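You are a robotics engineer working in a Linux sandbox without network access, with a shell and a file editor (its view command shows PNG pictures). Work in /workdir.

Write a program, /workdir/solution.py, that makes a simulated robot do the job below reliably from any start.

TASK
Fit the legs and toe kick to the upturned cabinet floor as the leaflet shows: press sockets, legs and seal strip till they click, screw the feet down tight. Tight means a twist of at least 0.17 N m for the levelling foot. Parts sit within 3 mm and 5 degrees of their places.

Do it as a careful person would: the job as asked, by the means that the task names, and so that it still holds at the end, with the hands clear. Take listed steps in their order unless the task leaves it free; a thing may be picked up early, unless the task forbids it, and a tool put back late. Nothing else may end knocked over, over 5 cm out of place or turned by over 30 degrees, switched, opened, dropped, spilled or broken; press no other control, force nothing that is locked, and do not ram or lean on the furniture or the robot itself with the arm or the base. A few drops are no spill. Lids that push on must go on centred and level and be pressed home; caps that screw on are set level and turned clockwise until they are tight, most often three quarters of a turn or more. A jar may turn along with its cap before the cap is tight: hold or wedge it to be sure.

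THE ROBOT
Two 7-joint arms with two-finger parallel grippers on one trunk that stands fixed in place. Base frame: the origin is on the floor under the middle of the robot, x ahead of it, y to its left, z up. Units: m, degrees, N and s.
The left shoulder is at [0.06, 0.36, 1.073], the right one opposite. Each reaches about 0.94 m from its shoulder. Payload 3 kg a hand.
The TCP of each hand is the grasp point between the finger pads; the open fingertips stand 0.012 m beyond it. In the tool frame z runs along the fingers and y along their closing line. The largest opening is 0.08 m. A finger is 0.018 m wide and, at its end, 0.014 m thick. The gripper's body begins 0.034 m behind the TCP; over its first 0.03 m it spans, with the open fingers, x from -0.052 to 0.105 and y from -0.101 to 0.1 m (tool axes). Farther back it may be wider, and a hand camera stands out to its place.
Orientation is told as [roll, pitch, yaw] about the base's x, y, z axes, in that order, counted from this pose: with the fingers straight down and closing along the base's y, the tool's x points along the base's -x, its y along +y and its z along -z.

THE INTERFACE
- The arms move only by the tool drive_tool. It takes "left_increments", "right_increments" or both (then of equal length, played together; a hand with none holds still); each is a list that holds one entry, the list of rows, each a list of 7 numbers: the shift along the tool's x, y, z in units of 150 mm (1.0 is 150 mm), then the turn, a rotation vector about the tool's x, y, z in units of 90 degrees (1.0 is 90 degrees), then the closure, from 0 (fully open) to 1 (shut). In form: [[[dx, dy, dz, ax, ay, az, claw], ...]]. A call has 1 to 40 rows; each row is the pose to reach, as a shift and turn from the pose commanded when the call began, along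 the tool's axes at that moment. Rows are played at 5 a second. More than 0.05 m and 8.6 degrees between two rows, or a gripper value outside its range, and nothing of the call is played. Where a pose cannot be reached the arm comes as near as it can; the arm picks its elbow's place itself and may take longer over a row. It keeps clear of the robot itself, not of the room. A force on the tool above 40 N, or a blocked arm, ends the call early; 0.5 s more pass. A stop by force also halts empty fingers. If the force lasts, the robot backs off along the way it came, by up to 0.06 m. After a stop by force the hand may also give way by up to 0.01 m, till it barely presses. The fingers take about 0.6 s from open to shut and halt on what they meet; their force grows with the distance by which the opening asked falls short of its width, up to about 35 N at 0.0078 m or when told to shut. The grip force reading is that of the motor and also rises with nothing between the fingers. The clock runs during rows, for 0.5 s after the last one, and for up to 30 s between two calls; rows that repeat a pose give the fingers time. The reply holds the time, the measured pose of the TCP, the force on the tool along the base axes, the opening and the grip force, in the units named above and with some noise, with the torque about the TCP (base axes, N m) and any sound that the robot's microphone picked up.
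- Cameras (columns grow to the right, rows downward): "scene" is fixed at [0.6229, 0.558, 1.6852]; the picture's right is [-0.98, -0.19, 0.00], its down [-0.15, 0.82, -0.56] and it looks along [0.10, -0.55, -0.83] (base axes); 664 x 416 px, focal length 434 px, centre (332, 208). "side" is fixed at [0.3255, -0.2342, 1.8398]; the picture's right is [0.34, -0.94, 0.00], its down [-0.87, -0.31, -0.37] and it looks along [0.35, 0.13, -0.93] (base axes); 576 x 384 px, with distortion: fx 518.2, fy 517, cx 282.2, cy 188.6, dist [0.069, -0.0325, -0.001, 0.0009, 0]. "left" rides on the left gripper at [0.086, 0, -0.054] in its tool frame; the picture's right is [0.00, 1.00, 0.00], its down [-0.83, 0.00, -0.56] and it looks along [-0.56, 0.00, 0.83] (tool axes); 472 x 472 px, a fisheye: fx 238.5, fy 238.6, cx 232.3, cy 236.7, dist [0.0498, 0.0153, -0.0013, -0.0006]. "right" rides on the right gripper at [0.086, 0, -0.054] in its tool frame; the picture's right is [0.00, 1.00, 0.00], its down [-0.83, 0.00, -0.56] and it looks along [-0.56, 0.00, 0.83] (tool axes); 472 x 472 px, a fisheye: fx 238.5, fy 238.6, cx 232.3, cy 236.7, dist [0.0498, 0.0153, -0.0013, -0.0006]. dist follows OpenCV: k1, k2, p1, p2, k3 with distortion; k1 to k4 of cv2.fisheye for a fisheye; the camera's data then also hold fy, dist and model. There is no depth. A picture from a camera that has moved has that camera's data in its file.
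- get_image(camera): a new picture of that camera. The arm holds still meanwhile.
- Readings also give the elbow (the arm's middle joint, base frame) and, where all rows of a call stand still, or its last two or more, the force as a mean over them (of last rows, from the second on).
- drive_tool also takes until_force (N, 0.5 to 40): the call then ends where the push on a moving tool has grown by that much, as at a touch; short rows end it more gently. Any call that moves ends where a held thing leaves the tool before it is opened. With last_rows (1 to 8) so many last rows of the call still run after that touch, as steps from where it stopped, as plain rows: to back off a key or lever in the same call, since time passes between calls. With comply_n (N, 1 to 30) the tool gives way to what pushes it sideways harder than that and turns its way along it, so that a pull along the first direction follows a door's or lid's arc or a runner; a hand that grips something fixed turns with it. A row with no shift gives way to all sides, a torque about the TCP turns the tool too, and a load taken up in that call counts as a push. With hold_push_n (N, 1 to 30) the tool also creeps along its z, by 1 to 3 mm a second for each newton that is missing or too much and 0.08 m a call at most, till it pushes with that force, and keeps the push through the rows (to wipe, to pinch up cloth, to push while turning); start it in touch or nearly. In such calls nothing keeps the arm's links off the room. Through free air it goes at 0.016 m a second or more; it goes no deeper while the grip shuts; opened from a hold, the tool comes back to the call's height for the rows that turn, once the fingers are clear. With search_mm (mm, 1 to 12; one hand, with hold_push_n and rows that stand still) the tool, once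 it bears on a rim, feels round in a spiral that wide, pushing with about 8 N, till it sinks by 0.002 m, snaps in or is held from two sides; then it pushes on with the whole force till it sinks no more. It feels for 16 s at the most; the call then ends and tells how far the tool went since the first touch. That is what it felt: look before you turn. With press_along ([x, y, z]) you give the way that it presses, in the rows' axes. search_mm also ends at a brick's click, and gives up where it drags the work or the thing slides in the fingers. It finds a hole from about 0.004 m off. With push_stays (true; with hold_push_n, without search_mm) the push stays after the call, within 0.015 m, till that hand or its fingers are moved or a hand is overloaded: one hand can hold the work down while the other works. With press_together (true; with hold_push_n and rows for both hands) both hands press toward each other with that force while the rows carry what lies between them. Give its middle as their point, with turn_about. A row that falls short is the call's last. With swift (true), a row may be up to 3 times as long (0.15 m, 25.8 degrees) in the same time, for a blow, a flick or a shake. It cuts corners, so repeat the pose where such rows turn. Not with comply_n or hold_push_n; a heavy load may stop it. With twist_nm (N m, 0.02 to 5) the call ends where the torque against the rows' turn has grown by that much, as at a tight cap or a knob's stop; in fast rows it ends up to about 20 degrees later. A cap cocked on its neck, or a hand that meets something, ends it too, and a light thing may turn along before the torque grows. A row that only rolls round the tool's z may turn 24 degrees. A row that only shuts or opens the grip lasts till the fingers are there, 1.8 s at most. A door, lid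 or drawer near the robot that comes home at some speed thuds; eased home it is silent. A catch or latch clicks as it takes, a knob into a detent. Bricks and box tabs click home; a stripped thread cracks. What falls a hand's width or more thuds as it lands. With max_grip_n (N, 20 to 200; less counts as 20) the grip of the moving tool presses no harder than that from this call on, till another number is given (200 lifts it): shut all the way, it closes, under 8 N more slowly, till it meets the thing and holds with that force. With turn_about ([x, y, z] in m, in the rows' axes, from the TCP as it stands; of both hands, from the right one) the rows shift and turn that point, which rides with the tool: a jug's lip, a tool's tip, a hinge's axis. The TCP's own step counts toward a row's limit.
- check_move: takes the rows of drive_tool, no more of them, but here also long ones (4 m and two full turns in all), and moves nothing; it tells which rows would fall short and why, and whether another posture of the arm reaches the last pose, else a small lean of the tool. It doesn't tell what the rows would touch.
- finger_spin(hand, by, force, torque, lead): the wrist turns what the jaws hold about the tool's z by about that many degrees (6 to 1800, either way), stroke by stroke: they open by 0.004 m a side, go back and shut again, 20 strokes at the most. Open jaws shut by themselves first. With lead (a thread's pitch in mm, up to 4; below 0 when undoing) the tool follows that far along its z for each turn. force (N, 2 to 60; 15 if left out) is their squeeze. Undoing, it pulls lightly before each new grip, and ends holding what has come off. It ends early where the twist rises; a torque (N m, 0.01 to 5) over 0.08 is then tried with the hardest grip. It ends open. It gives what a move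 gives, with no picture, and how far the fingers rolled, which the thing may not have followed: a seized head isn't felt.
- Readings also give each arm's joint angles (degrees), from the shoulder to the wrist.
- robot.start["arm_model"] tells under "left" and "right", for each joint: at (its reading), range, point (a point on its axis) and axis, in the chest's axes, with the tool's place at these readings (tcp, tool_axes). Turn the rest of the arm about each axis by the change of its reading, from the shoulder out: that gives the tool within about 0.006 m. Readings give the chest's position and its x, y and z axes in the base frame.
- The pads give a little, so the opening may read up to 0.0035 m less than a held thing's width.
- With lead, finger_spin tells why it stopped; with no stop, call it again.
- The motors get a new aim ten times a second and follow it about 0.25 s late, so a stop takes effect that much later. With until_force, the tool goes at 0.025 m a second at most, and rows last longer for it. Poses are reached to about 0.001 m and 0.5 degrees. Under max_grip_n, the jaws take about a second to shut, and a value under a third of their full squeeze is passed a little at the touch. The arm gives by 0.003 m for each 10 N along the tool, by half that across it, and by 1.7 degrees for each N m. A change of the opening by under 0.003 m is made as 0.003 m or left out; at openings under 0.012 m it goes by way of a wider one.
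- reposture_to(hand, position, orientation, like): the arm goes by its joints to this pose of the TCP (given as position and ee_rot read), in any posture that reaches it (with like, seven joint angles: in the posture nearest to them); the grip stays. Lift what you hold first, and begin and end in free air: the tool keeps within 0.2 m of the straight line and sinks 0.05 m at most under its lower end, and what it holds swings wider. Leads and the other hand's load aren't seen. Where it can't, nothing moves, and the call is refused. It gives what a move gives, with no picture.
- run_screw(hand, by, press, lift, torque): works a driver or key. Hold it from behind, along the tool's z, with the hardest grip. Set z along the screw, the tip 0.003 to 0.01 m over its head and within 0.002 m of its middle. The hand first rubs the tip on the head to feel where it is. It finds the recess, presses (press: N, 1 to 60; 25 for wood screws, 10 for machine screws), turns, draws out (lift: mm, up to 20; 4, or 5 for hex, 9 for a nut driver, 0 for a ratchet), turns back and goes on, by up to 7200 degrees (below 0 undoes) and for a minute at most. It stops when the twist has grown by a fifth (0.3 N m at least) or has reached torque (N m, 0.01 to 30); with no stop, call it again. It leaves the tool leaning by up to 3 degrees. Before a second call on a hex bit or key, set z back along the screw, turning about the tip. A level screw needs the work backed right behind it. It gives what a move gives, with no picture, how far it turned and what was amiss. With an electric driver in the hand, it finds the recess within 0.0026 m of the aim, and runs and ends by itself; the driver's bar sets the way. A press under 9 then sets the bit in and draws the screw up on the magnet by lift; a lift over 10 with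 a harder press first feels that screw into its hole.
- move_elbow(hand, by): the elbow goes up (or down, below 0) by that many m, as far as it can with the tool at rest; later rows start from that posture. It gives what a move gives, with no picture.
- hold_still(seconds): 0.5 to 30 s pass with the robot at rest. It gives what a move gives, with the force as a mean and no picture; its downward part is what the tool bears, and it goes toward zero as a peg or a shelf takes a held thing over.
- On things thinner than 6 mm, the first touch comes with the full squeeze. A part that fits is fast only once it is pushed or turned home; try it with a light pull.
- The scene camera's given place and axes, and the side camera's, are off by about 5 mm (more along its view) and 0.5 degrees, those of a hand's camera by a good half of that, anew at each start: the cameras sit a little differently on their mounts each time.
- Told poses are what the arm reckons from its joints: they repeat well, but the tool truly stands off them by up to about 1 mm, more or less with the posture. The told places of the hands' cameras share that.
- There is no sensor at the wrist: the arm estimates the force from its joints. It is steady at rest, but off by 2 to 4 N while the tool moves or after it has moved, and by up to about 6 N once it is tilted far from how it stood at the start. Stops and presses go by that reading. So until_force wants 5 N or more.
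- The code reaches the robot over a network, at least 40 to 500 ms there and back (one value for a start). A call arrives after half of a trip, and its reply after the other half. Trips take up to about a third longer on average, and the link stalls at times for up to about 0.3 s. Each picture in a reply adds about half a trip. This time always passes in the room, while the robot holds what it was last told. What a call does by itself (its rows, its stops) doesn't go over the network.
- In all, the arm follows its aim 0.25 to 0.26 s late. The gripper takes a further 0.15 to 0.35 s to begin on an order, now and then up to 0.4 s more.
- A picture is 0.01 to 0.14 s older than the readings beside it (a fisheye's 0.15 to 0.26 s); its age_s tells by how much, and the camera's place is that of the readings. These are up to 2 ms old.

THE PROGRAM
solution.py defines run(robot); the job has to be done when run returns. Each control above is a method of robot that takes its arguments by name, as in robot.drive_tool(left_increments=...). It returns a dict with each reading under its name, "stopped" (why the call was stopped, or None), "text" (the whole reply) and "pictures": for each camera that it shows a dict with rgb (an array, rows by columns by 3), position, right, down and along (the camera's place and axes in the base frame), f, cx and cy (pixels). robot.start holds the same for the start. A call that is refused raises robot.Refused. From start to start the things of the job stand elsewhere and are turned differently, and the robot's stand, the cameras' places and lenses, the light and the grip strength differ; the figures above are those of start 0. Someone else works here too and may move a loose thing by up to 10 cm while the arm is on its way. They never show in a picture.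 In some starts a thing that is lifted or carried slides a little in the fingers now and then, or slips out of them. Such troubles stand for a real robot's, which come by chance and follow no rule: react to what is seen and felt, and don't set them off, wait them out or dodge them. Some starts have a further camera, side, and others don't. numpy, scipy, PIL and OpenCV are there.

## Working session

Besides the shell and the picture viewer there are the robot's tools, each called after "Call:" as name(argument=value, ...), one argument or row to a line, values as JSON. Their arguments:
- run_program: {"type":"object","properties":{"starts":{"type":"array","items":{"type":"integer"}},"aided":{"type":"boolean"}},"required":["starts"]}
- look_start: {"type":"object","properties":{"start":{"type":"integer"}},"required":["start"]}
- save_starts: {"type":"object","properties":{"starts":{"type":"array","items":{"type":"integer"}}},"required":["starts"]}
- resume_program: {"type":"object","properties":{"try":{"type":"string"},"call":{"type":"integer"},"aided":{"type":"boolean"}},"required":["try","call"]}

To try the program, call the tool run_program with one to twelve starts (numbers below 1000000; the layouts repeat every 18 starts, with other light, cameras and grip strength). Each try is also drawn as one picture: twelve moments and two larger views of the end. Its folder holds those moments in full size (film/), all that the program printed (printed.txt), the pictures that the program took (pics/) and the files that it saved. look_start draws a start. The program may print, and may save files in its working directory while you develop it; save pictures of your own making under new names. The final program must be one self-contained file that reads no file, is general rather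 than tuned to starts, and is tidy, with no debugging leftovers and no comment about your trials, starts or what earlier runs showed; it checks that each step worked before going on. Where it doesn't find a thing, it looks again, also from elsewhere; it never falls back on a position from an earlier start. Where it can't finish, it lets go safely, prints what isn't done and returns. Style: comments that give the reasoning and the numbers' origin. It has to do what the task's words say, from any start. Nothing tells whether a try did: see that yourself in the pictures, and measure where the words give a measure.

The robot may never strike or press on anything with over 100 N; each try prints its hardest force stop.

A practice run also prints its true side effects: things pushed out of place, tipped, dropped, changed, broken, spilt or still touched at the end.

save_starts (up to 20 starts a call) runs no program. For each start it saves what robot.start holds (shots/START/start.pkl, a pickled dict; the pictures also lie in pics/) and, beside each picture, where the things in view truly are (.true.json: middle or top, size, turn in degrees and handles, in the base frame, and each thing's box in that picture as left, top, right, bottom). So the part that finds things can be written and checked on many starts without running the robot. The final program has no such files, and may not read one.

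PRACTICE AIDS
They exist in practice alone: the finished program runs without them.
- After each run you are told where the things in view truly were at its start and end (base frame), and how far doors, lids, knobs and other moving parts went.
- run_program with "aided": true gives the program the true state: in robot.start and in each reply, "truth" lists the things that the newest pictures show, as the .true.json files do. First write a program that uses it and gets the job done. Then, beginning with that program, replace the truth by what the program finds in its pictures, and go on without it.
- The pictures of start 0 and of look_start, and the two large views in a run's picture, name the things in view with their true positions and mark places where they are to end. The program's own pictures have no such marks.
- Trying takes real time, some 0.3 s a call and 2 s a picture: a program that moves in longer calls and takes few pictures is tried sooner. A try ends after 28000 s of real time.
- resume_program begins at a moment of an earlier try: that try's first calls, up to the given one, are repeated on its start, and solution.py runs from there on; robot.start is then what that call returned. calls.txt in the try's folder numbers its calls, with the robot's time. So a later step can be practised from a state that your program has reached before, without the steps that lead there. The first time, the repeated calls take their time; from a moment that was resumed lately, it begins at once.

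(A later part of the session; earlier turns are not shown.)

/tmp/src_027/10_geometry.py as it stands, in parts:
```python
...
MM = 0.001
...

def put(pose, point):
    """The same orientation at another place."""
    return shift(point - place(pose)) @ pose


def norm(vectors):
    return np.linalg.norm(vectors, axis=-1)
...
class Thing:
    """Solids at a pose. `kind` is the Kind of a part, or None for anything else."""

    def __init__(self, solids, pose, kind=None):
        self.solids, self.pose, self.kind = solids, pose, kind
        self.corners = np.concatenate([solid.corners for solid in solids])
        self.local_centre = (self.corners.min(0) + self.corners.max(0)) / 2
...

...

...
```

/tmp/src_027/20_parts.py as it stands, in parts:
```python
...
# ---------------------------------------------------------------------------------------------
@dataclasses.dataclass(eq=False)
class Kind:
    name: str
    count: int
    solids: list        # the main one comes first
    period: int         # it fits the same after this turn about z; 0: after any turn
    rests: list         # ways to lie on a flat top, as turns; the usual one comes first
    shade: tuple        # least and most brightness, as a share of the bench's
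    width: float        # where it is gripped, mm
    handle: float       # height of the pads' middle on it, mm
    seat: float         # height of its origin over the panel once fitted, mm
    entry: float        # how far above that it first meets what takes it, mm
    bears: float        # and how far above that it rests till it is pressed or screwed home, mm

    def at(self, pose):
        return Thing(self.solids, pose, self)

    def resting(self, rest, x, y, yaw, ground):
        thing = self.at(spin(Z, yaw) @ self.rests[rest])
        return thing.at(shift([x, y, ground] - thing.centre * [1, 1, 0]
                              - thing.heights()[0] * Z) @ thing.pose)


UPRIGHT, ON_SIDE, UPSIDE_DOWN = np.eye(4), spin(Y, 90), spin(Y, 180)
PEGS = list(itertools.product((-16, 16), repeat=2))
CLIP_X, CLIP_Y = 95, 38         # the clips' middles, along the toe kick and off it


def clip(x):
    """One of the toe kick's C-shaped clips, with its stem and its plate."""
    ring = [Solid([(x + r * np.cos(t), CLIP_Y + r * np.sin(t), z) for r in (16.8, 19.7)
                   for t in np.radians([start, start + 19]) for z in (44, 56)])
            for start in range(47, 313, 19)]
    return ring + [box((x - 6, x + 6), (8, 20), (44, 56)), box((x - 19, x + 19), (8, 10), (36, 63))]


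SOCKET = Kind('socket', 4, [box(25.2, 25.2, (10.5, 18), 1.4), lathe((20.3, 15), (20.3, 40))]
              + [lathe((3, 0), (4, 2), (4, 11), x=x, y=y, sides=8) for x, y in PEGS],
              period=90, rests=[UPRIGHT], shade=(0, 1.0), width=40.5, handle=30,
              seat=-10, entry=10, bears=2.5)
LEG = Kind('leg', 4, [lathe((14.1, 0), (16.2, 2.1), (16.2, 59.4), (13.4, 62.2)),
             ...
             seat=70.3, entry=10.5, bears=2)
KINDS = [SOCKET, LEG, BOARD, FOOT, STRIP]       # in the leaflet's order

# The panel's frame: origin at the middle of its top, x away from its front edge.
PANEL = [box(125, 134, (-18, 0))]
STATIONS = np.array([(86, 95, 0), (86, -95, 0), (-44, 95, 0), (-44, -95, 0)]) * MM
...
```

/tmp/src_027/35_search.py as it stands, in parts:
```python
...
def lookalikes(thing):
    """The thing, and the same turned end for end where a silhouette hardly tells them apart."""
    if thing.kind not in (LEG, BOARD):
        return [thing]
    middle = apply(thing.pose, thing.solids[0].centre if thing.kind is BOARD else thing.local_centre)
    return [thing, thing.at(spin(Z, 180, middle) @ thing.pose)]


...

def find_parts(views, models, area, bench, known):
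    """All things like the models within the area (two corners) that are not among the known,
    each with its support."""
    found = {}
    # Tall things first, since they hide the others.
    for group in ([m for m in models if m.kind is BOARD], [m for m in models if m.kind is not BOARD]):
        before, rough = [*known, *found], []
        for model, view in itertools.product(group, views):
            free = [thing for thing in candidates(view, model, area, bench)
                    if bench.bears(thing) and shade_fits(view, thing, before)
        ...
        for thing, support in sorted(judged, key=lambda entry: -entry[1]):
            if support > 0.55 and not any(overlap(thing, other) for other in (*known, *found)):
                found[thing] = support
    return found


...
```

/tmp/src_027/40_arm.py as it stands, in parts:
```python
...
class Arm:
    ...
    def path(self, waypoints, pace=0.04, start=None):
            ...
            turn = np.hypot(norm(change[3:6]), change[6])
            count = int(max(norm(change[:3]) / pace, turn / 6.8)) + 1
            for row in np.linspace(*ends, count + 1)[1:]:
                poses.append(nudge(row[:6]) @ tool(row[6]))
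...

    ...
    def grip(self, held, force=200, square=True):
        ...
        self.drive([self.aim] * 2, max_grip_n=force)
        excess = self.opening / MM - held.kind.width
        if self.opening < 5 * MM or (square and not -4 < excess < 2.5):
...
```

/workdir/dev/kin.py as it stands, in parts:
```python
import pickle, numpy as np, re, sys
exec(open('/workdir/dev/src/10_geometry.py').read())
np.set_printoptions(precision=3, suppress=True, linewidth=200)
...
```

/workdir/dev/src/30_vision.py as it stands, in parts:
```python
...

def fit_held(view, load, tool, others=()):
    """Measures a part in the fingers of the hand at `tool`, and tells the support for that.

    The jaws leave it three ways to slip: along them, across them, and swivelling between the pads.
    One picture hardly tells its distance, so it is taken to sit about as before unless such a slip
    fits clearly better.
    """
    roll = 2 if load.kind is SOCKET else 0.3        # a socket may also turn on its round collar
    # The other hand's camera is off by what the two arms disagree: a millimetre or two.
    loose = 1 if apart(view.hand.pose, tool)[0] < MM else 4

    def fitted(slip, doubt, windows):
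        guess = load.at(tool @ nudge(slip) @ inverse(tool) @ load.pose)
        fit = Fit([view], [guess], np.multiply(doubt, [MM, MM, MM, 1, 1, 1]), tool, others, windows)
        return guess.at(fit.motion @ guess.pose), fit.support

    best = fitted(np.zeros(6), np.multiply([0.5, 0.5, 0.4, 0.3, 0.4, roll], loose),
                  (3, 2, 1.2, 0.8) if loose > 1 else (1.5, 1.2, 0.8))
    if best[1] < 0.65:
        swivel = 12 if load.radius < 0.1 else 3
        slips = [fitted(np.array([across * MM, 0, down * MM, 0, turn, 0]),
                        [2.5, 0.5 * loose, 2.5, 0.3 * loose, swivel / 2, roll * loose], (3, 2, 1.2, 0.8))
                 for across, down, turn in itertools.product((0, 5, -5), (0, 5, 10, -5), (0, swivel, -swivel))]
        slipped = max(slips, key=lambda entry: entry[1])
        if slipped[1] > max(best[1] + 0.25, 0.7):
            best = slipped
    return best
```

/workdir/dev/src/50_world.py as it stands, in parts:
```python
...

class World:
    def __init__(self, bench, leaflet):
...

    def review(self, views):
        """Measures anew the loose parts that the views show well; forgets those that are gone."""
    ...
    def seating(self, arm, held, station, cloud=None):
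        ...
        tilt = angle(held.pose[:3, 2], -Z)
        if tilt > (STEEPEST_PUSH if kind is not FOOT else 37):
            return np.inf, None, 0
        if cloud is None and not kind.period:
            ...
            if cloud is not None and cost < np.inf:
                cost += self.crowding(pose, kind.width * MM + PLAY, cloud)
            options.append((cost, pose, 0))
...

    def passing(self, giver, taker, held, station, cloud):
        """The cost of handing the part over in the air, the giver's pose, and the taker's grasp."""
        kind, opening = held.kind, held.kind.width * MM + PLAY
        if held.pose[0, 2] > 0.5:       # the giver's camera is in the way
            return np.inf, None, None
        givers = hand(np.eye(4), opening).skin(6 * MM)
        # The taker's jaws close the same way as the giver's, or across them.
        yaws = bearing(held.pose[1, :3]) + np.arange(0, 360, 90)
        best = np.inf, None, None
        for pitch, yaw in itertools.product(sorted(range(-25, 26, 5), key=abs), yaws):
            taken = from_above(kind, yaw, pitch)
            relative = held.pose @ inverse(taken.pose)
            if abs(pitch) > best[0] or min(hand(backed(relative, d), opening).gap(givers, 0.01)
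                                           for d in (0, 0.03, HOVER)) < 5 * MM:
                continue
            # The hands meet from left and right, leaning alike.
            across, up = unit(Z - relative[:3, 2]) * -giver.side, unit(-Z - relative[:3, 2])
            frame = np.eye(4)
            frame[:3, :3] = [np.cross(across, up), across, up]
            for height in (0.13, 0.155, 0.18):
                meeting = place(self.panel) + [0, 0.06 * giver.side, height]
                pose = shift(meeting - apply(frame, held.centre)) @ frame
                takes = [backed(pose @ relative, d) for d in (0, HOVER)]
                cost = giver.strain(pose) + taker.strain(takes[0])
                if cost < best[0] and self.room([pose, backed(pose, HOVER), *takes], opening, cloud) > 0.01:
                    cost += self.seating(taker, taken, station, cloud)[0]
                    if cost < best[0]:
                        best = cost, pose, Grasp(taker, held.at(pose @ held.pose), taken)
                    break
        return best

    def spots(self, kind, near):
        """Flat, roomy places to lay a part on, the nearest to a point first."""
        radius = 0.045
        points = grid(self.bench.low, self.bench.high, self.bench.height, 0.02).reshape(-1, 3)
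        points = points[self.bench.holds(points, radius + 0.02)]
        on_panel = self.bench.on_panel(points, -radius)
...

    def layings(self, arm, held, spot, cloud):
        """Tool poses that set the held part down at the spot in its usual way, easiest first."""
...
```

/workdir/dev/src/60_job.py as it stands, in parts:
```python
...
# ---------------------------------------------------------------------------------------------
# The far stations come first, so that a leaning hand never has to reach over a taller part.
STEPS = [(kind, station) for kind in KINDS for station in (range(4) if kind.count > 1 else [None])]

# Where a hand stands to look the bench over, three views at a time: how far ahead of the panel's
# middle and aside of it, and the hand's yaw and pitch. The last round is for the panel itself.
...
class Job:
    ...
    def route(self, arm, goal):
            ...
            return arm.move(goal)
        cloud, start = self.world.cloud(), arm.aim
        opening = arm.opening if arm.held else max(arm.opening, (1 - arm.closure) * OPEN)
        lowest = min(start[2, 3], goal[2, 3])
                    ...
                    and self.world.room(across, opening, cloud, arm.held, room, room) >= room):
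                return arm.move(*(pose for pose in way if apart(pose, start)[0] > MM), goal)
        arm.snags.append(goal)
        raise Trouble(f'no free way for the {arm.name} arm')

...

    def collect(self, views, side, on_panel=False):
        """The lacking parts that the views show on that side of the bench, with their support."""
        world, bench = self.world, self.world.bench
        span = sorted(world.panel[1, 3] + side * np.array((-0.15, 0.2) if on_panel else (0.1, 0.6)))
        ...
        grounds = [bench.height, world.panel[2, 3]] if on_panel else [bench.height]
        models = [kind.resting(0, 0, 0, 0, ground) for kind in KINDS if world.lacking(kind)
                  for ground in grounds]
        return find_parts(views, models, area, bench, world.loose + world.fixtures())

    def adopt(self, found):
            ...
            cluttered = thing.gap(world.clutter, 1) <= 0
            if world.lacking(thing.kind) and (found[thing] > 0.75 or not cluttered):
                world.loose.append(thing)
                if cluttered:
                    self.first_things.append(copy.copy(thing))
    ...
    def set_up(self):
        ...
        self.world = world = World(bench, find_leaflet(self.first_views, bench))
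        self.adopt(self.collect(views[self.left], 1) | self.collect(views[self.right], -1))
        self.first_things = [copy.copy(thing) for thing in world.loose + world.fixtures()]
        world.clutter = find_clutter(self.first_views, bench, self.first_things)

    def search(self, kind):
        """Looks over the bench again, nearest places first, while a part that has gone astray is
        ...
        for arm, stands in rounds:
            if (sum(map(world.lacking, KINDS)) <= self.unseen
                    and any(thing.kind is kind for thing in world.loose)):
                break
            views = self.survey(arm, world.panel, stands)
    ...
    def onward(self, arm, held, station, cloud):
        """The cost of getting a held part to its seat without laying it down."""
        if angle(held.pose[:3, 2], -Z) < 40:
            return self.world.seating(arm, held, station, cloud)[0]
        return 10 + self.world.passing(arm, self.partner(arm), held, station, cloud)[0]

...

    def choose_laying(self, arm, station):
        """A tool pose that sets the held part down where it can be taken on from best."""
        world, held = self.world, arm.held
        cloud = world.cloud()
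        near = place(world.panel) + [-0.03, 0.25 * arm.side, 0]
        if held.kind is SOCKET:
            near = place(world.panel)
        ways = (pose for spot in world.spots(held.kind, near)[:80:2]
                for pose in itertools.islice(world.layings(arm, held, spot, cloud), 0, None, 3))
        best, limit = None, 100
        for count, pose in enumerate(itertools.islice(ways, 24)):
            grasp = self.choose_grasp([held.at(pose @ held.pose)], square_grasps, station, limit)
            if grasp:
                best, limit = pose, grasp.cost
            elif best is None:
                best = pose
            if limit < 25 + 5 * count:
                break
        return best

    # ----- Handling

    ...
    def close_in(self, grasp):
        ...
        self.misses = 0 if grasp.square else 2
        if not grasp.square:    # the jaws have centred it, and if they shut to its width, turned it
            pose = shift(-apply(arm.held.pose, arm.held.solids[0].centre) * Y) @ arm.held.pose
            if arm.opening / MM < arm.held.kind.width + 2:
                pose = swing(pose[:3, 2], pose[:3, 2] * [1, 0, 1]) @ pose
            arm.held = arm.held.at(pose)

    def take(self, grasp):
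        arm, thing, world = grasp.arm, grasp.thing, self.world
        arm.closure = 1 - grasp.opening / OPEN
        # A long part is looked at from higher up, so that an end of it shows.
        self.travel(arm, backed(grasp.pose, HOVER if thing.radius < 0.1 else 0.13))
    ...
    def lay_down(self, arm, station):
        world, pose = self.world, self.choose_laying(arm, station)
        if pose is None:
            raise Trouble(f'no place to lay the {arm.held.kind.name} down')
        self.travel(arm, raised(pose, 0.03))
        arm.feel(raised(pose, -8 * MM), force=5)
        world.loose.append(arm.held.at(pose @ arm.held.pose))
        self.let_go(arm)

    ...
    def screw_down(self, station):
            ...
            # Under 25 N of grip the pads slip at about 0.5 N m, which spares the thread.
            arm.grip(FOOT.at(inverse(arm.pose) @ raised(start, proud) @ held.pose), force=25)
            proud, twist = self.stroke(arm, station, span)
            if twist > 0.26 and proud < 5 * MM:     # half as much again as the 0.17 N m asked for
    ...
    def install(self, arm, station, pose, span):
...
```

View /workdir/v/a.png

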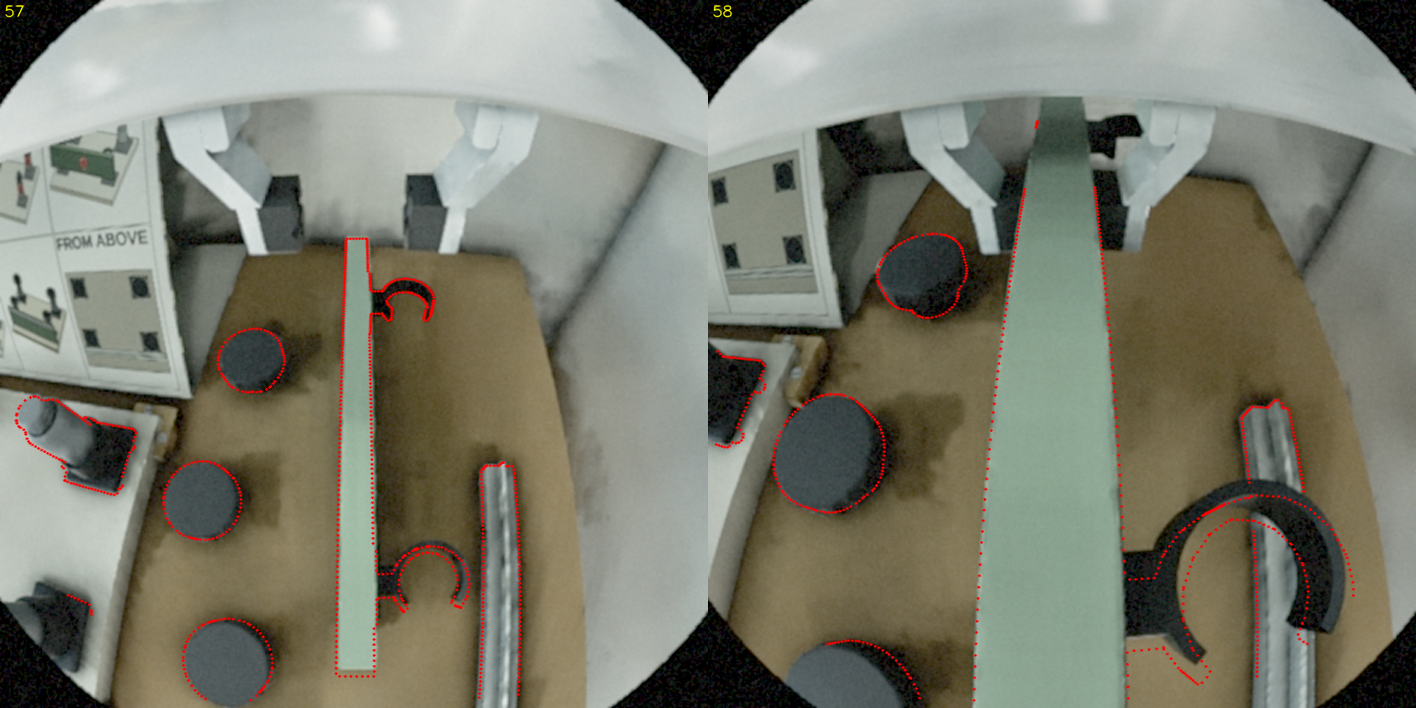

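```bash
cd /workdir/dev; python3 - <<'E'
from sub import *
between('src/20_parts.py','@dataclasses.dataclass(eq=False)\nclass Kind','PEGS = list', '''@dataclasses.dataclass(eq=False)
class Rest:
    """A way for a part to lie on a flat top, and where the jaws can take it then."""
    turn: np.ndarray    # from upright
    width: float        # between the jaws
    handles: list       # places for the pads' middle
    run: np.ndarray     # how far from there they may be, either way, if need be
    across: np.ndarray  # the line along which the jaws close
    step: int = 180     # and the turn about z after which they close squarely again


@dataclasses.dataclass(eq=False)
class Kind:
    name: str
    count: int
    solids: list        # the main one comes first
    period: int         # it fits the same after this turn about z; 0: after any turn
    shade: tuple        # least and most brightness, as a share of the bench's
    seat: float         # height of its origin over the panel once fitted
    entry: float        # how far above that it first meets what takes it
    bears: float        # and how far above that it rests till it is pressed or screwed home
    rests: list         # upright comes first
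    delivered: int = 0  # the one in which it is laid out

    @property
    def width(self):
        return self.rests[0].width

    def at(self, pose, rest=None):
        return Thing(self.solids, pose, self, rest or self.rests[0])

    def resting(self, rest, spot, yaw=0):
        """The part lying so, with its middle over a spot of the ground."""
        thing = self.at(spin(Z, yaw) @ rest.turn, rest)
        return thing.at(shift(spot - thing.centre * [1, 1, 0] - thing.heights()[0] * Z) @ thing.pose)


''')
between('src/20_parts.py','SOCKET = Kind(','KINDS = [','''# The slanting rests follow from the sizes: plate and collar, stem and disc, edge and clips.
SOCKET = Kind('socket', 4, [box(25.5, 25.5, (10.5, 17.7), 1.4), lathe((20.4, 15), (20.4, 40))]
              + [lathe((3.3, 0), (4.3, 2), (4.3, 11), x=x, y=y, sides=8) for x, y in PEGS],
              period=90, shade=(0, 1.0), seat=-10, entry=10, bears=2,
              rests=[Rest(np.eye(4), 40.5, [30 * Z], 8 * Z, Y, 15),
                     Rest(spin(Y, 102), 51, [(-14, 0, 13)], 8 * X, Y),
                     Rest(spin(Y, 180), 51, [12 * Z], 2 * Z, Y, 90)])
# A lying leg is taken near its plain end, which leaves room for the other hand.
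LEG = Kind('leg', 4, [lathe((14.4, 0), (16.1, 1.7), (16.1, 58.8), (13.4, 62.2)),
                      lathe((10.7, 61), (10.7, 73), (9.7, 74))],
           period=0, shade=(0.5, 5), seat=8, entry=22, bears=2.5, delivered=1,
           rests=[Rest(np.eye(4), 32, [49 * Z], 8 * Z, Y, 15), Rest(spin(Y, 90), 32, [16 * Z], 40 * Z, Y)])
FOOT = Kind('foot', 4, [lathe((25.2, 19), (25.4, 30.6), (24.8, 32)),
                        lathe((14.7, 0), (15.6, 0.9), (15.6, 20))],
            period=0, shade=(0, 1.3), seat=70, entry=12, bears=9,
            rests=[Rest(spin(Y, turn), 50, [26 * Z], 4 * Z, Y, step)
                   for turn, step in ((0, 15), (62, 180), (90, 180), (180, 15))])
BOARD = Kind('toe kick', 1, [box(134, 8, (0, 80))] + clip(CLIP_X) + clip(-CLIP_X),
             period=360, shade=(0.3, 6), seat=0, entry=38, bears=0,
             rests=[Rest(np.eye(4), 16, [63 * Z], 70 * X, Y), Rest(spin(X, -41.5), 16, [66 * Z], 60 * X, Y),
                    Rest(spin(X, 90), 32, [(x - 2.7, 52, 50) for x in (CLIP_X, -CLIP_X)], 2 * Z, X)])
# The strip is taken off its middle: the camera then sees an end, and so any slide.
STRIP = Kind('seal strip', 1, [box(134, 10.3, (0, 13)), box(134, 1.5, (12, 21))],
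             period=180, shade=(0.3, 4), seat=70.3, entry=10.5, bears=2,
             rests=[Rest(np.eye(4), 20.5, [(40, 0, 9), (-40, 0, 9)], 50 * X, Y),
                    Rest(spin(X, 90), 21, [(40, 0, 10.5), (-40, 0, 10.5)], 50 * X, Z)])
''')
sub('src/10_geometry.py',
('''    """Solids at a pose. `kind` is the Kind of a part, or None for anything else."""

    def __init__(self, solids, pose, kind=None):
        self.solids, self.pose, self.kind = solids, pose, kind
''','''    """Solids at a pose. A part also has its Kind, and the Rest in which it lies or last lay."""

    def __init__(self, solids, pose, kind=None, rest=None):
        self.solids, self.pose, self.kind, self.rest = solids, pose, kind, rest
'''),
('''def put(pose, point):
    """The same orientation at another place."""
    return shift(point - place(pose)) @ pose


''',''))
between('src/50_world.py','@dataclasses.dataclass(eq=False)\nclass Grasp','class World:','''@dataclasses.dataclass(eq=False)
class Grasp:
    arm: Arm
    thing: Thing
    held: Thing         # the same in the tool frame
    cost: float = 0.0
    square: bool = True     # else the shutting jaws will shove or turn the part

    @property
    def pose(self):
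        return self.thing.pose @ inverse(self.held.pose)

    @property
    def opening(self):
        return clearing(self.held) if self.square else OPEN


def clearing(part):
    """The opening at which the jaws come to the part and leave it."""
    return part.rest.width * MM + PLAY


def is_upright(thing):
    return thing.pose[2, 2] > 0.95


def hand(pose, opening):
    return Thing(hand_solids(round(opening / MM)), pose)


def from_above(kind, yaw, pitch, handle=None):
    """The upright part in the tool frame, gripped by a hand that is turned so."""
    handle = kind.rests[0].handles[0] if handle is None else handle
    return kind.at(inverse(shift(np.multiply(handle, MM)) @ tool(yaw, pitch) @ shift(-PAD * Z)))


def closing_lines(thing, step):
    """The directions in which jaws close squarely on the part."""
    return np.array([(thing.pose @ spin(Z, turn))[:3, :3] @ thing.rest.across * side
                     for turn in range(0, 180, step) for side in (1, -1)])


def squarely(thing):
    """The same as the tool's yaw, roll and pitch."""
    lines = closing_lines(thing, thing.rest.step)
    return np.c_[bearing(lines.T) - 90, np.degrees(np.arcsin(lines[:, 2])), 0 * lines[:, 2]]


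def feasible(arm, thing, points, angles, offsets, costs, square):
    """Grasps from arrays of points on the part, the tool's yaw, roll and pitch, and the pads'
    offsets from the points. Only those that the arm reaches are kept, 3000 at the most."""
    poses = np.tile(DOWN, (len(angles), 1, 1))
    poses[:, :3, :3] = Rotation.from_euler('ZXY', angles, degrees=True).as_matrix() @ DOWN[:3, :3]
    poses[:, :3, 3] = points + np.einsum('nij,nj->ni', poses[:, :3, :3], offsets - PAD * Z)
    # The fingertips must stay off the ground, and off a socket's plate: the hand may go higher.
    floor = thing.heights()[0] + (20 * MM if thing.kind is SOCKET and is_upright(thing) else 2 * MM)
    aside = (clearing(thing) if square else OPEN) / 2 + 14 * MM
    lifts = np.maximum(floor - poses[:, 2] @ [0, 0, FINGERTIP, 1] + abs(poses[:, 2, :2]) @ [9 * MM, aside], 0)
    poses[:, 2, 3] += lifts
    for i in np.flatnonzero((lifts < 6 * MM) & (arm.stretch(poses) < FULL_STRETCH))[:3000]:
        cost = costs[i] + arm.strain(poses[i]) + lifts[i] / MM
        if cost < np.inf:
            yield Grasp(arm, thing, thing.at(inverse(poses[i]) @ thing.pose), cost, square)


def square_grasps(arm, thing):
    """The ways to take a resting part without disturbing it."""
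    rolls = (0, -10, 10) if thing.kind is LEG and not is_upright(thing) else (0,)
    ways = itertools.product(thing.rest.handles, squarely(thing), rolls, range(-40, 41, 5))
    handles, angles = np.array([(handle, turns + [0, roll, pitch])
                                for handle, turns, roll, pitch in ways]).swapaxes(0, 1)
    points = apply(thing.pose, handles * MM)
    costs = abs(angles) @ [0, 2, 1]
    if thing.kind is STRIP:     # the camera has to look toward the nearer end
        costs += 30 * (abs(wrap(bearing((points - thing.centre).T) - angles[:, 0])) > 90)
    return feasible(arm, thing, points, angles, 0 * angles, costs, True)


def awkward_grasps(arm, thing):
    """Ways to get a far or cramped part out of its corner: anywhere along it, askew, with the
    edges of the pads, or off centre between wide open jaws. Too many for a grid, so sampled."""
    rest, random, count = thing.rest, np.random.default_rng(0), 600000
    lying_leg = thing.kind is LEG and not is_upright(thing)
    along = random.uniform(-0.3 if lying_leg else -1, 1, (count, 1))
    points = apply(thing.pose, (random.choice(rest.handles, count) + along * rest.run) * MM)
    # Rubber pads still hold a round part 25 degrees short of its widest place.
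    short = random.uniform(0, 0.21 * rest.width * (rest.step == 15), (count, 1))
    points += short * MM * unit((arm.shoulder - thing.centre) * [1, 1, 0])
    skews = random.uniform(-1, 1, (count, 3)) * [55 if lying_leg else 8, 13, 52]
    offsets = random.uniform(-1, 1, (count, 3)) * [7, (OPEN / MM - rest.width) / 2 - 3, 7]
    costs = abs(skews) @ [1, 1, 0.3] + abs(offsets) @ [1, 1, 1] + offsets[:, ::2] ** 2 @ [0.3, 0.3] + 4 * short[:, 0]
    angles = random.choice(squarely(thing), count) * [1, 0.7, 1] + skews    # the jaws right a leaning part
    return feasible(arm, thing, points, angles, offsets * MM, costs, False)


''')
sub('src/50_world.py',
('cost += self.crowding(pose, kind.width * MM + PLAY, cloud)','cost += self.crowding(pose, clearing(held), cloud)'),
('''        if tilt > (STEEPEST_PUSH if kind is not FOOT else 37):
''','''        if tilt > (STEEPEST_PUSH if kind is not FOOT else 37) or held.rest.width != kind.width:
'''))
between('src/50_world.py','    def passing(','    def spots(','''    def passing(self, giver, taker, held, station, cloud):
        """The cost of handing the part over in the air, the giver's pose, and the taker's grasp."""
        kind, best = held.kind, (np.inf, None, None)
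        if held.pose[0, 2] > 0.5 and held.pose[2, 2] < 0.5:     # the giver's camera is in the way
            return best
        givers = hand(np.eye(4), clearing(held)).skin(6 * MM)
        # The taker's jaws close the same way as the giver's, or across them.
        upright, yaws = kind.rests[0], bearing(held.pose[1, :3]) + np.arange(0, 360, 90)
        if upright.step == 180:
            yaws = (0, 180)
        for pitch, yaw, handle in itertools.product(sorted(range(-25, 26, 5), key=abs), yaws, upright.handles):
            taken = from_above(kind, yaw, pitch, handle)
            relative = held.pose @ inverse(taken.pose)
            lean = angle(relative[:3, 2], Z) / 2
            if (abs(pitch) + max(lean - 50, 0) > best[0] or lean > 75
                    or min(hand(backed(relative, d), clearing(taken)).gap(givers, 0.01)
                           for d in (0, 0.03, HOVER)) < 5 * MM):
                continue
            # The hands meet from left and right, leaning alike.
            across, up = unit(Z - relative[:3, 2]) * -giver.side, unit(-Z - relative[:3, 2])
            frame = np.eye(4)
            frame[:3, :3] = [np.cross(across, up), across, up]
            for height in (0.13, 0.155, 0.18, 0.21):
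                meeting = place(self.panel) + [0, 0.06 * giver.side, height]
                pose = shift(meeting - apply(frame, held.centre)) @ frame
                takes = [backed(pose @ relative, d) for d in (0, HOVER)]
                cost = giver.strain(pose) + taker.strain(takes[0]) + max(lean - 50, 0)
                if cost < best[0] and min(self.room([pose, backed(pose, HOVER)], clearing(held), cloud, held),
                                          self.room(takes, clearing(taken), cloud)) > 0.01:
                    cost += self.seating(taker, taken, station, cloud)[0]
                    if cost < best[0]:
                        best = cost, pose, Grasp(taker, kind.at(pose @ held.pose), taken)
                    break
        return best

''')
between('src/50_world.py','    def layings(',None,'''    def layings(self, arm, held, near):
        """Ways to set the held part down: the tool's pose, and the part as it will then lie.
        Upright is best, if the hand need not lean by over 45 degrees for that."""
        kind, cloud, ways = held.kind, self.cloud(), []
        for rest in kind.rests:     # the part's symmetry leaves a choice of poses for the hand
            hold = min((spin(Z, turn) @ inverse(held.pose) for turn in range(0, 360, kind.period or 3)),
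                       key=lambda hold: (rest.turn @ hold)[2, 2])
            ways.append((max(angle((rest.turn @ hold)[:3, 2], -Z), 45), rest, hold))
        ways = [way[1:] for way in sorted(ways, key=lambda way: way[0]) if way[0] < 55]
        for (rest, hold), spot in itertools.product(ways, self.spots(kind, near)[:80:2]):
            parts = [kind.resting(rest, spot, yaw) for yaw in range(0, 360, 15)]
            for laid in sorted(parts, key=lambda laid: arm.strain(laid.pose @ hold)):
                pose = laid.pose @ hold
                if (arm.strain(pose) < 20 and laid.gap(cloud, 0.01) > 2 * MM
                        and self.bench.holds(apply(laid.pose, laid.corners)).all()
                        and self.crowding(pose, min(arm.opening + PLAY, OPEN), cloud) < np.inf):
                    yield pose, laid
''')
sub('src/50_world.py',
('''    def review(self, views):''','''    def guesses(self):
        """Lacking parts as they would stand had they dropped into a vacant seat."""
        return [kind.at(raised(self.seat(kind, station), kind.bears * MM)) for kind, station in STEPS
                if self.lacking(kind) and (kind, station) not in self.fitted]

    def review(self, views):'''))
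sub('src/40_arm.py',
('excess = self.opening / MM - held.kind.width','excess = self.opening / MM - held.rest.width'),
('''            count = int(max(norm(change[:3]) / pace, turn / 6.8)) + 1
''','''            # Downward it goes at half the pace: whatever is met there cannot give way.
            count = int(max(norm(change[:3]) / pace, -change[2] / 0.02, turn / 6.8)) + 1
'''))
# steps move up beside the kinds
sub('src/60_job.py',
('''# The far stations come first, so that a leaning hand never has to reach over a taller part.
STEPS = [(kind, station) for kind in KINDS for station in (range(4) if kind.count > 1 else [None])]

''',''))
sub('src/20_parts.py',
('''# in the leaflet's order
''','''# in the leaflet's order
# The far stations come first, so that a leaning hand never has to reach over a taller part.
STEPS = [(kind, station) for kind in KINDS for station in (range(4) if kind.count > 1 else [None])]
'''))
between('src/30_vision.py','def fit_held(',None,'''def fit_held(view, load, tool, others=()):
    """Measures a part in the fingers of the hand at `tool`, and tells the support for that.

    The jaws leave it three ways to slip: along them, across them, and swivelling between the pads.
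    One picture hardly tells its distance, so each such slip has to earn its way by a better fit.
    """
    roll = 2 if load.kind is SOCKET else 0.3        # a socket may also turn on its round collar
    swivel = 5 if load.radius < 0.1 else 1.5
    # The other hand's camera is off by what the two arms disagree: a millimetre or two.
    loose = 1 if apart(view.hand.pose, tool)[0] < MM else 3

    def fitted(across, down, turn):
        slip = np.array([across * MM, 0, down * MM, 0, turn, 0])
        guess = load.at(tool @ nudge(slip) @ inverse(tool) @ load.pose)
        doubt = np.array([1.2 * MM, 0.5 * MM, 1.2 * MM, 0.3, swivel / 5, roll]) * loose
        fit = Fit([view], [guess], doubt, tool, others, (2, 1.2, 0.8) if loose == 1 else (3, 2, 1.2, 0.8))
        size = norm((slip + fit.step) * [1 / MM, 0, 0.7 / MM, 0, 3.5 / swivel, 0])
        return fit.support - min(0.02 * size, 0.2), guess.at(fit.motion @ guess.pose), fit.support

    best = fitted(0, 0, 0)
    for doubtful, scale in ((0.9, 1), (0.6, 2.5)):
        if best[0] < doubtful:
            slips = itertools.product((0, 3, -3), (0, 3.5, 7), (0, swivel, -swivel))
            best = max([best] + [fitted(*np.multiply(slip, scale)) for slip in slips],
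                       key=lambda entry: entry[0])
    return best[1:]
''')
sub('src/35_search.py',
('''    if thing.kind not in (LEG, BOARD):
        return [thing]
''','''    if thing.kind in (SOCKET, FOOT) or (thing.kind is not BOARD and thing.pose[2, 2] > 0.95):
        return [thing]
'''),
('''def find_parts(views, models, area, bench, known):
    """All things like the models within the area (two corners) that are not among the known,
    each with its support."""
    found = {}
    # Tall things first, since they hide the others.
    for group in ([m for m in models if m.kind is BOARD], [m for m in models if m.kind is not BOARD]):
        before, rough = [*known, *found], []
        for model, view in itertools.product(group, views):
''','''def find_parts(views, models, guesses, area, bench, known):
    """All things like the models within the area (two corners), or as guessed, that are not among
    the known, each with its support."""
    found = {}
    for tall in (True, False):      # tall things first, since they hide the others
        before, rough = [*known, *found], [guess for guess in guesses if (guess.kind is BOARD) == tall]
        for model, view in itertools.product([m for m in models if (m.kind is BOARD) == tall], views):
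'''),
('''            if support > 0.55 and not any(overlap(thing, other) for other in (*known, *found)):
''','''            if support > 0.6 and not any(overlap(thing, other) for other in found):
'''))
sub('src/60_job.py',
('''    def collect(self, views, side, on_panel=False):
        """The lacking parts that the views show on that side of the bench, with their support."""
''','''    def collect(self, views, side, on_panel=False, as_delivered=False):
        """The lacking parts that the views show on that side of the bench, with their support."""
'''),
('''        models = [kind.resting(0, 0, 0, 0, ground) for kind in KINDS if world.lacking(kind)
                  for ground in grounds]
        return find_parts(views, models, area, bench, world.loose + world.fixtures())
''','''        models = [kind.resting(rest, ground * Z) for kind in KINDS if world.lacking(kind) for ground in grounds
                  for rest in ([kind.rests[kind.delivered]] if as_delivered else kind.rests)]
        return find_parts(views, models, world.guesses() if on_panel else [], area, bench,
                          world.loose + world.fixtures())
'''),
('''            if world.lacking(thing.kind) and (found[thing] > 0.75 or not cluttered):
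                world.loose.append(thing)
''','''            on_leg = [station for station in range(4) if thing.kind is FOOT
                      and apart(thing.pose, world.seat(FOOT, station))[0] < 0.015]
            if on_leg:      # it may have caught the thread, and must not be lifted then
                world.note_fitted(FOOT, on_leg[0], FOOT.bears * MM)
            elif world.lacking(thing.kind) and (found[thing] > 0.75 or not cluttered):
                world.loose.append(thing)
'''),
('''        self.adopt(self.collect(views[self.left], 1) | self.collect(views[self.right], -1))
''','''        for arm in self.arms:
            self.adopt(self.collect(views[arm], arm.side, as_delivered=True))
'''),
('''            if (sum(map(world.lacking, KINDS)) <= self.unseen
                    and any(thing.kind is kind for thing in world.loose)):
''','''            if sum(map(world.lacking, KINDS)) <= self.unseen and (
                    (kind, station) in world.fitted or any(thing.kind is kind for thing in world.loose)):
'''),
('def search(self, kind):','def search(self, kind, station):'),
('''        if angle(held.pose[:3, 2], -Z) < 40:
            return self.world.seating(arm, held, station, cloud)[0]
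''','''        if angle(held.pose[:3, 2], -Z) < 40 and held.rest.width == held.kind.width:
            return self.world.seating(arm, held, station, cloud)[0]
'''),
('''        if not grasp.square:    # the jaws have centred it, and if they shut to its width, turned it
            pose = shift(-apply(arm.held.pose, arm.held.solids[0].centre) * Y) @ arm.held.pose
            if arm.opening / MM < arm.held.kind.width + 2:
                pose = swing(pose[:3, 2], pose[:3, 2] * [1, 0, 1]) @ pose
            arm.held = arm.held.at(pose)
''','''        if not grasp.square:    # the jaws have centred it, and if they shut to its width, turned it
            rest = arm.held.rest
            run = np.linspace(-1, 1, 41)[:, None, None] * rest.run
            points = apply(arm.held.pose, (rest.handles + run).reshape(-1, 3) * MM)
            motion = shift(-points[norm((points - PAD * Z) * [1, 0, 1]).argmin()] * Y)
            if arm.opening / MM < rest.width + 2:
                lines = closing_lines(arm.held, 1 if rest.step == 15 else rest.step)
                motion = swing(lines[lines[:, 1].argmax()], Y, PAD * Z) @ motion
            arm.held = arm.held.at(motion @ arm.held.pose)
'''),
('''        world, pose = self.world, self.choose_laying(arm, station)
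        if pose is None:
            raise Trouble(f'no place to lay the {arm.held.kind.name} down')
        self.travel(arm, raised(pose, 0.03))
        arm.feel(raised(pose, -8 * MM), force=5)
        world.loose.append(arm.held.at(pose @ arm.held.pose))
''','''        pose, laid = self.choose_laying(arm, station)
        self.travel(arm, raised(pose, 0.03))
        arm.feel(raised(pose, -8 * MM), force=5)
        self.world.loose.append(laid)
'''),
('''        proud = arm.pose[2, 3] - pose[2, 3]
        if kind in (FOOT, BOARD) and proud > (kind.bears + 2.5) * MM:
            raise Trouble(f'the {kind.name} does not go on')
        if kind is FOOT:
            self.stroke(arm, station, span)
            return
        if kind is not BOARD:       # its clips just slide down the legs
            self.press_home(arm)
''','''        proud = arm.pose[2, 3] - pose[2, 3]
        if kind is FOOT:    # it is never lifted again: if it has caught the thread, the leg comes too
            self.stroke(arm, station, span)
            return
        if kind is not BOARD:
            self.press_home(arm)
        elif proud > 5 * MM:        # its clips just slide down the legs
            raise Trouble('the toe kick does not go on')
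'''),
('''        if (kind, station) in world.fitted:
            self.screw_down(station)
            return world.done.add((kind, station))
        arm = next((arm for arm in self.arms if arm.held), None)
        if arm is None:
            self.search(kind)
            things = [thing for thing in world.loose if thing.kind is kind]
''','''        arm = next((arm for arm in self.arms if arm.held), None)
        if arm is None:
            self.search(kind, station)
            if (kind, station) in world.fitted:
                self.screw_down(station)
                return world.done.add((kind, station))
            # What has fallen on the panel comes first: it may be in the way there.
            things = [thing for thing in world.loose if thing.kind is kind]
            things = [thing for thing in things if world.bench.on_panel(thing.centre)] or things
'''),
('''            if angle(arm.held.pose[:3, 2], -Z) > 40:
                cost, pose''','''            if angle(arm.held.pose[:3, 2], -Z) > 40 or arm.held.rest.width != kind.width:
                cost, pose'''),
('''            arm.grip(FOOT.at(inverse(arm.pose) @ raised(start, proud) @ held.pose), force=25)
            proud, twist''','''            del world.fitted[FOOT, station]     # till the jaws have found it there
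            arm.grip(FOOT.at(inverse(arm.pose) @ raised(start, proud) @ held.pose), force=25)
            proud, twist'''),
('''                return arm.move(*(pose for pose in way if apart(pose, start)[0] > MM), goal)
        arm.snags.append(goal)
        raise''','''                arm.move(*(pose for pose in way if apart(pose, start)[0] > MM), goal)
                return arm.snags.pop()
        raise'''),
('''        cloud, start = self.world.cloud(), arm.aim
''','''        arm.snags.append(goal)      # till it has got there
        cloud, start = self.world.cloud(), arm.aim
'''))
between('src/60_job.py','    def choose_laying(','    # ----- Handling','''    def choose_laying(self, arm, station):
        """The way to set the held part down from which it can be taken on best."""
        world, kind = self.world, arm.held.kind
        near = place(world.panel) + ([0, 0, 0] if kind is SOCKET else [-0.03, 0.25 * arm.side, 0])
        best, limit = None, 100
        for count, way in enumerate(itertools.islice(world.layings(arm, arm.held, near), 0, 72, 3)):
            grasp = station is not ... and self.choose_grasp([way[1]], square_grasps, station, limit)
            if grasp:
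                best, limit = way, grasp.cost
            elif best is None:
                best = way
            if limit < 25 + 5 * count:
                break
        if best is None:
            raise Trouble(f'no place to lay the {kind.name} down')
        return best

''')
E
grep -n "class Bench" src/*.py; ./build.sh; python3 undefined.py
```

```text
src/35_search.py:3:class Bench:
1847 ../solution.py
unused _restore
unused os
unused def _restore
```

```bash
cd /workdir/dev; ls; wc -l src/*; cat build.sh; ls ../runs | tail -20
```

```text
B
C
L
base0.py
base1.py
bench.py
build.sh
cal.py
cal005.pkl
cal017.pkl
cam0.py
corr0_l.npy
corr0_r.npy
debug.py
e1.py
e10.py
e11.py
e12.py
e13.py
e2.py
e3.py
e4.py
e5.py
e6.py
e7.py
e8.py
e9.py
geo.py
held_try.py
kin.py
lib.py
mont.py
resume.sh
src
st.py
sub.py
t1.py
t10.py
t11.py
t12.py
t13.py
t14.py
t15.py
t16.py
t17.py
t18.py
t19.py
t2.py
t20.py
t21.py
t22.py
t23.py
t24.py
t25.py
t26.py
t27.py
t28.py
t29.py
t3.py
t4.py
t5.py
t6.py
t7.py
t8.py
t9.py
tp.py
tq.py
tw.py
undefined.py
  208 src/10_geometry.py
  112 src/20_parts.py
  251 src/30_vision.py
  183 src/35_search.py
  200 src/40_arm.py
  285 src/50_world.py
  497 src/60_job.py
 1736 total
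#!/bin/bash
cd /workdir/dev
if [ "$1" = final ]; then cat src/*.py > ../solution.py
else (cat src/*.py; echo; echo "TRACE='set_up survey choose_grasp take hand_over lay_down install set_on screw_down press_home back_off right_up'.split()"; cat debug.py; [ -n "$1" ] && cat "$1") > ../solution.py; fi
python3 -m py_compile ../solution.py && wc -l ../solution.py
014_start0
015_start0
016_start0
017_start0
018_start0
019_start0
020_start0
021_start0
022_start0
024_start4
024_start7
025_start4
026_start0
026_start1
027_start0
027_start2
027_start3
027_start5
027_start6
027_start7
```

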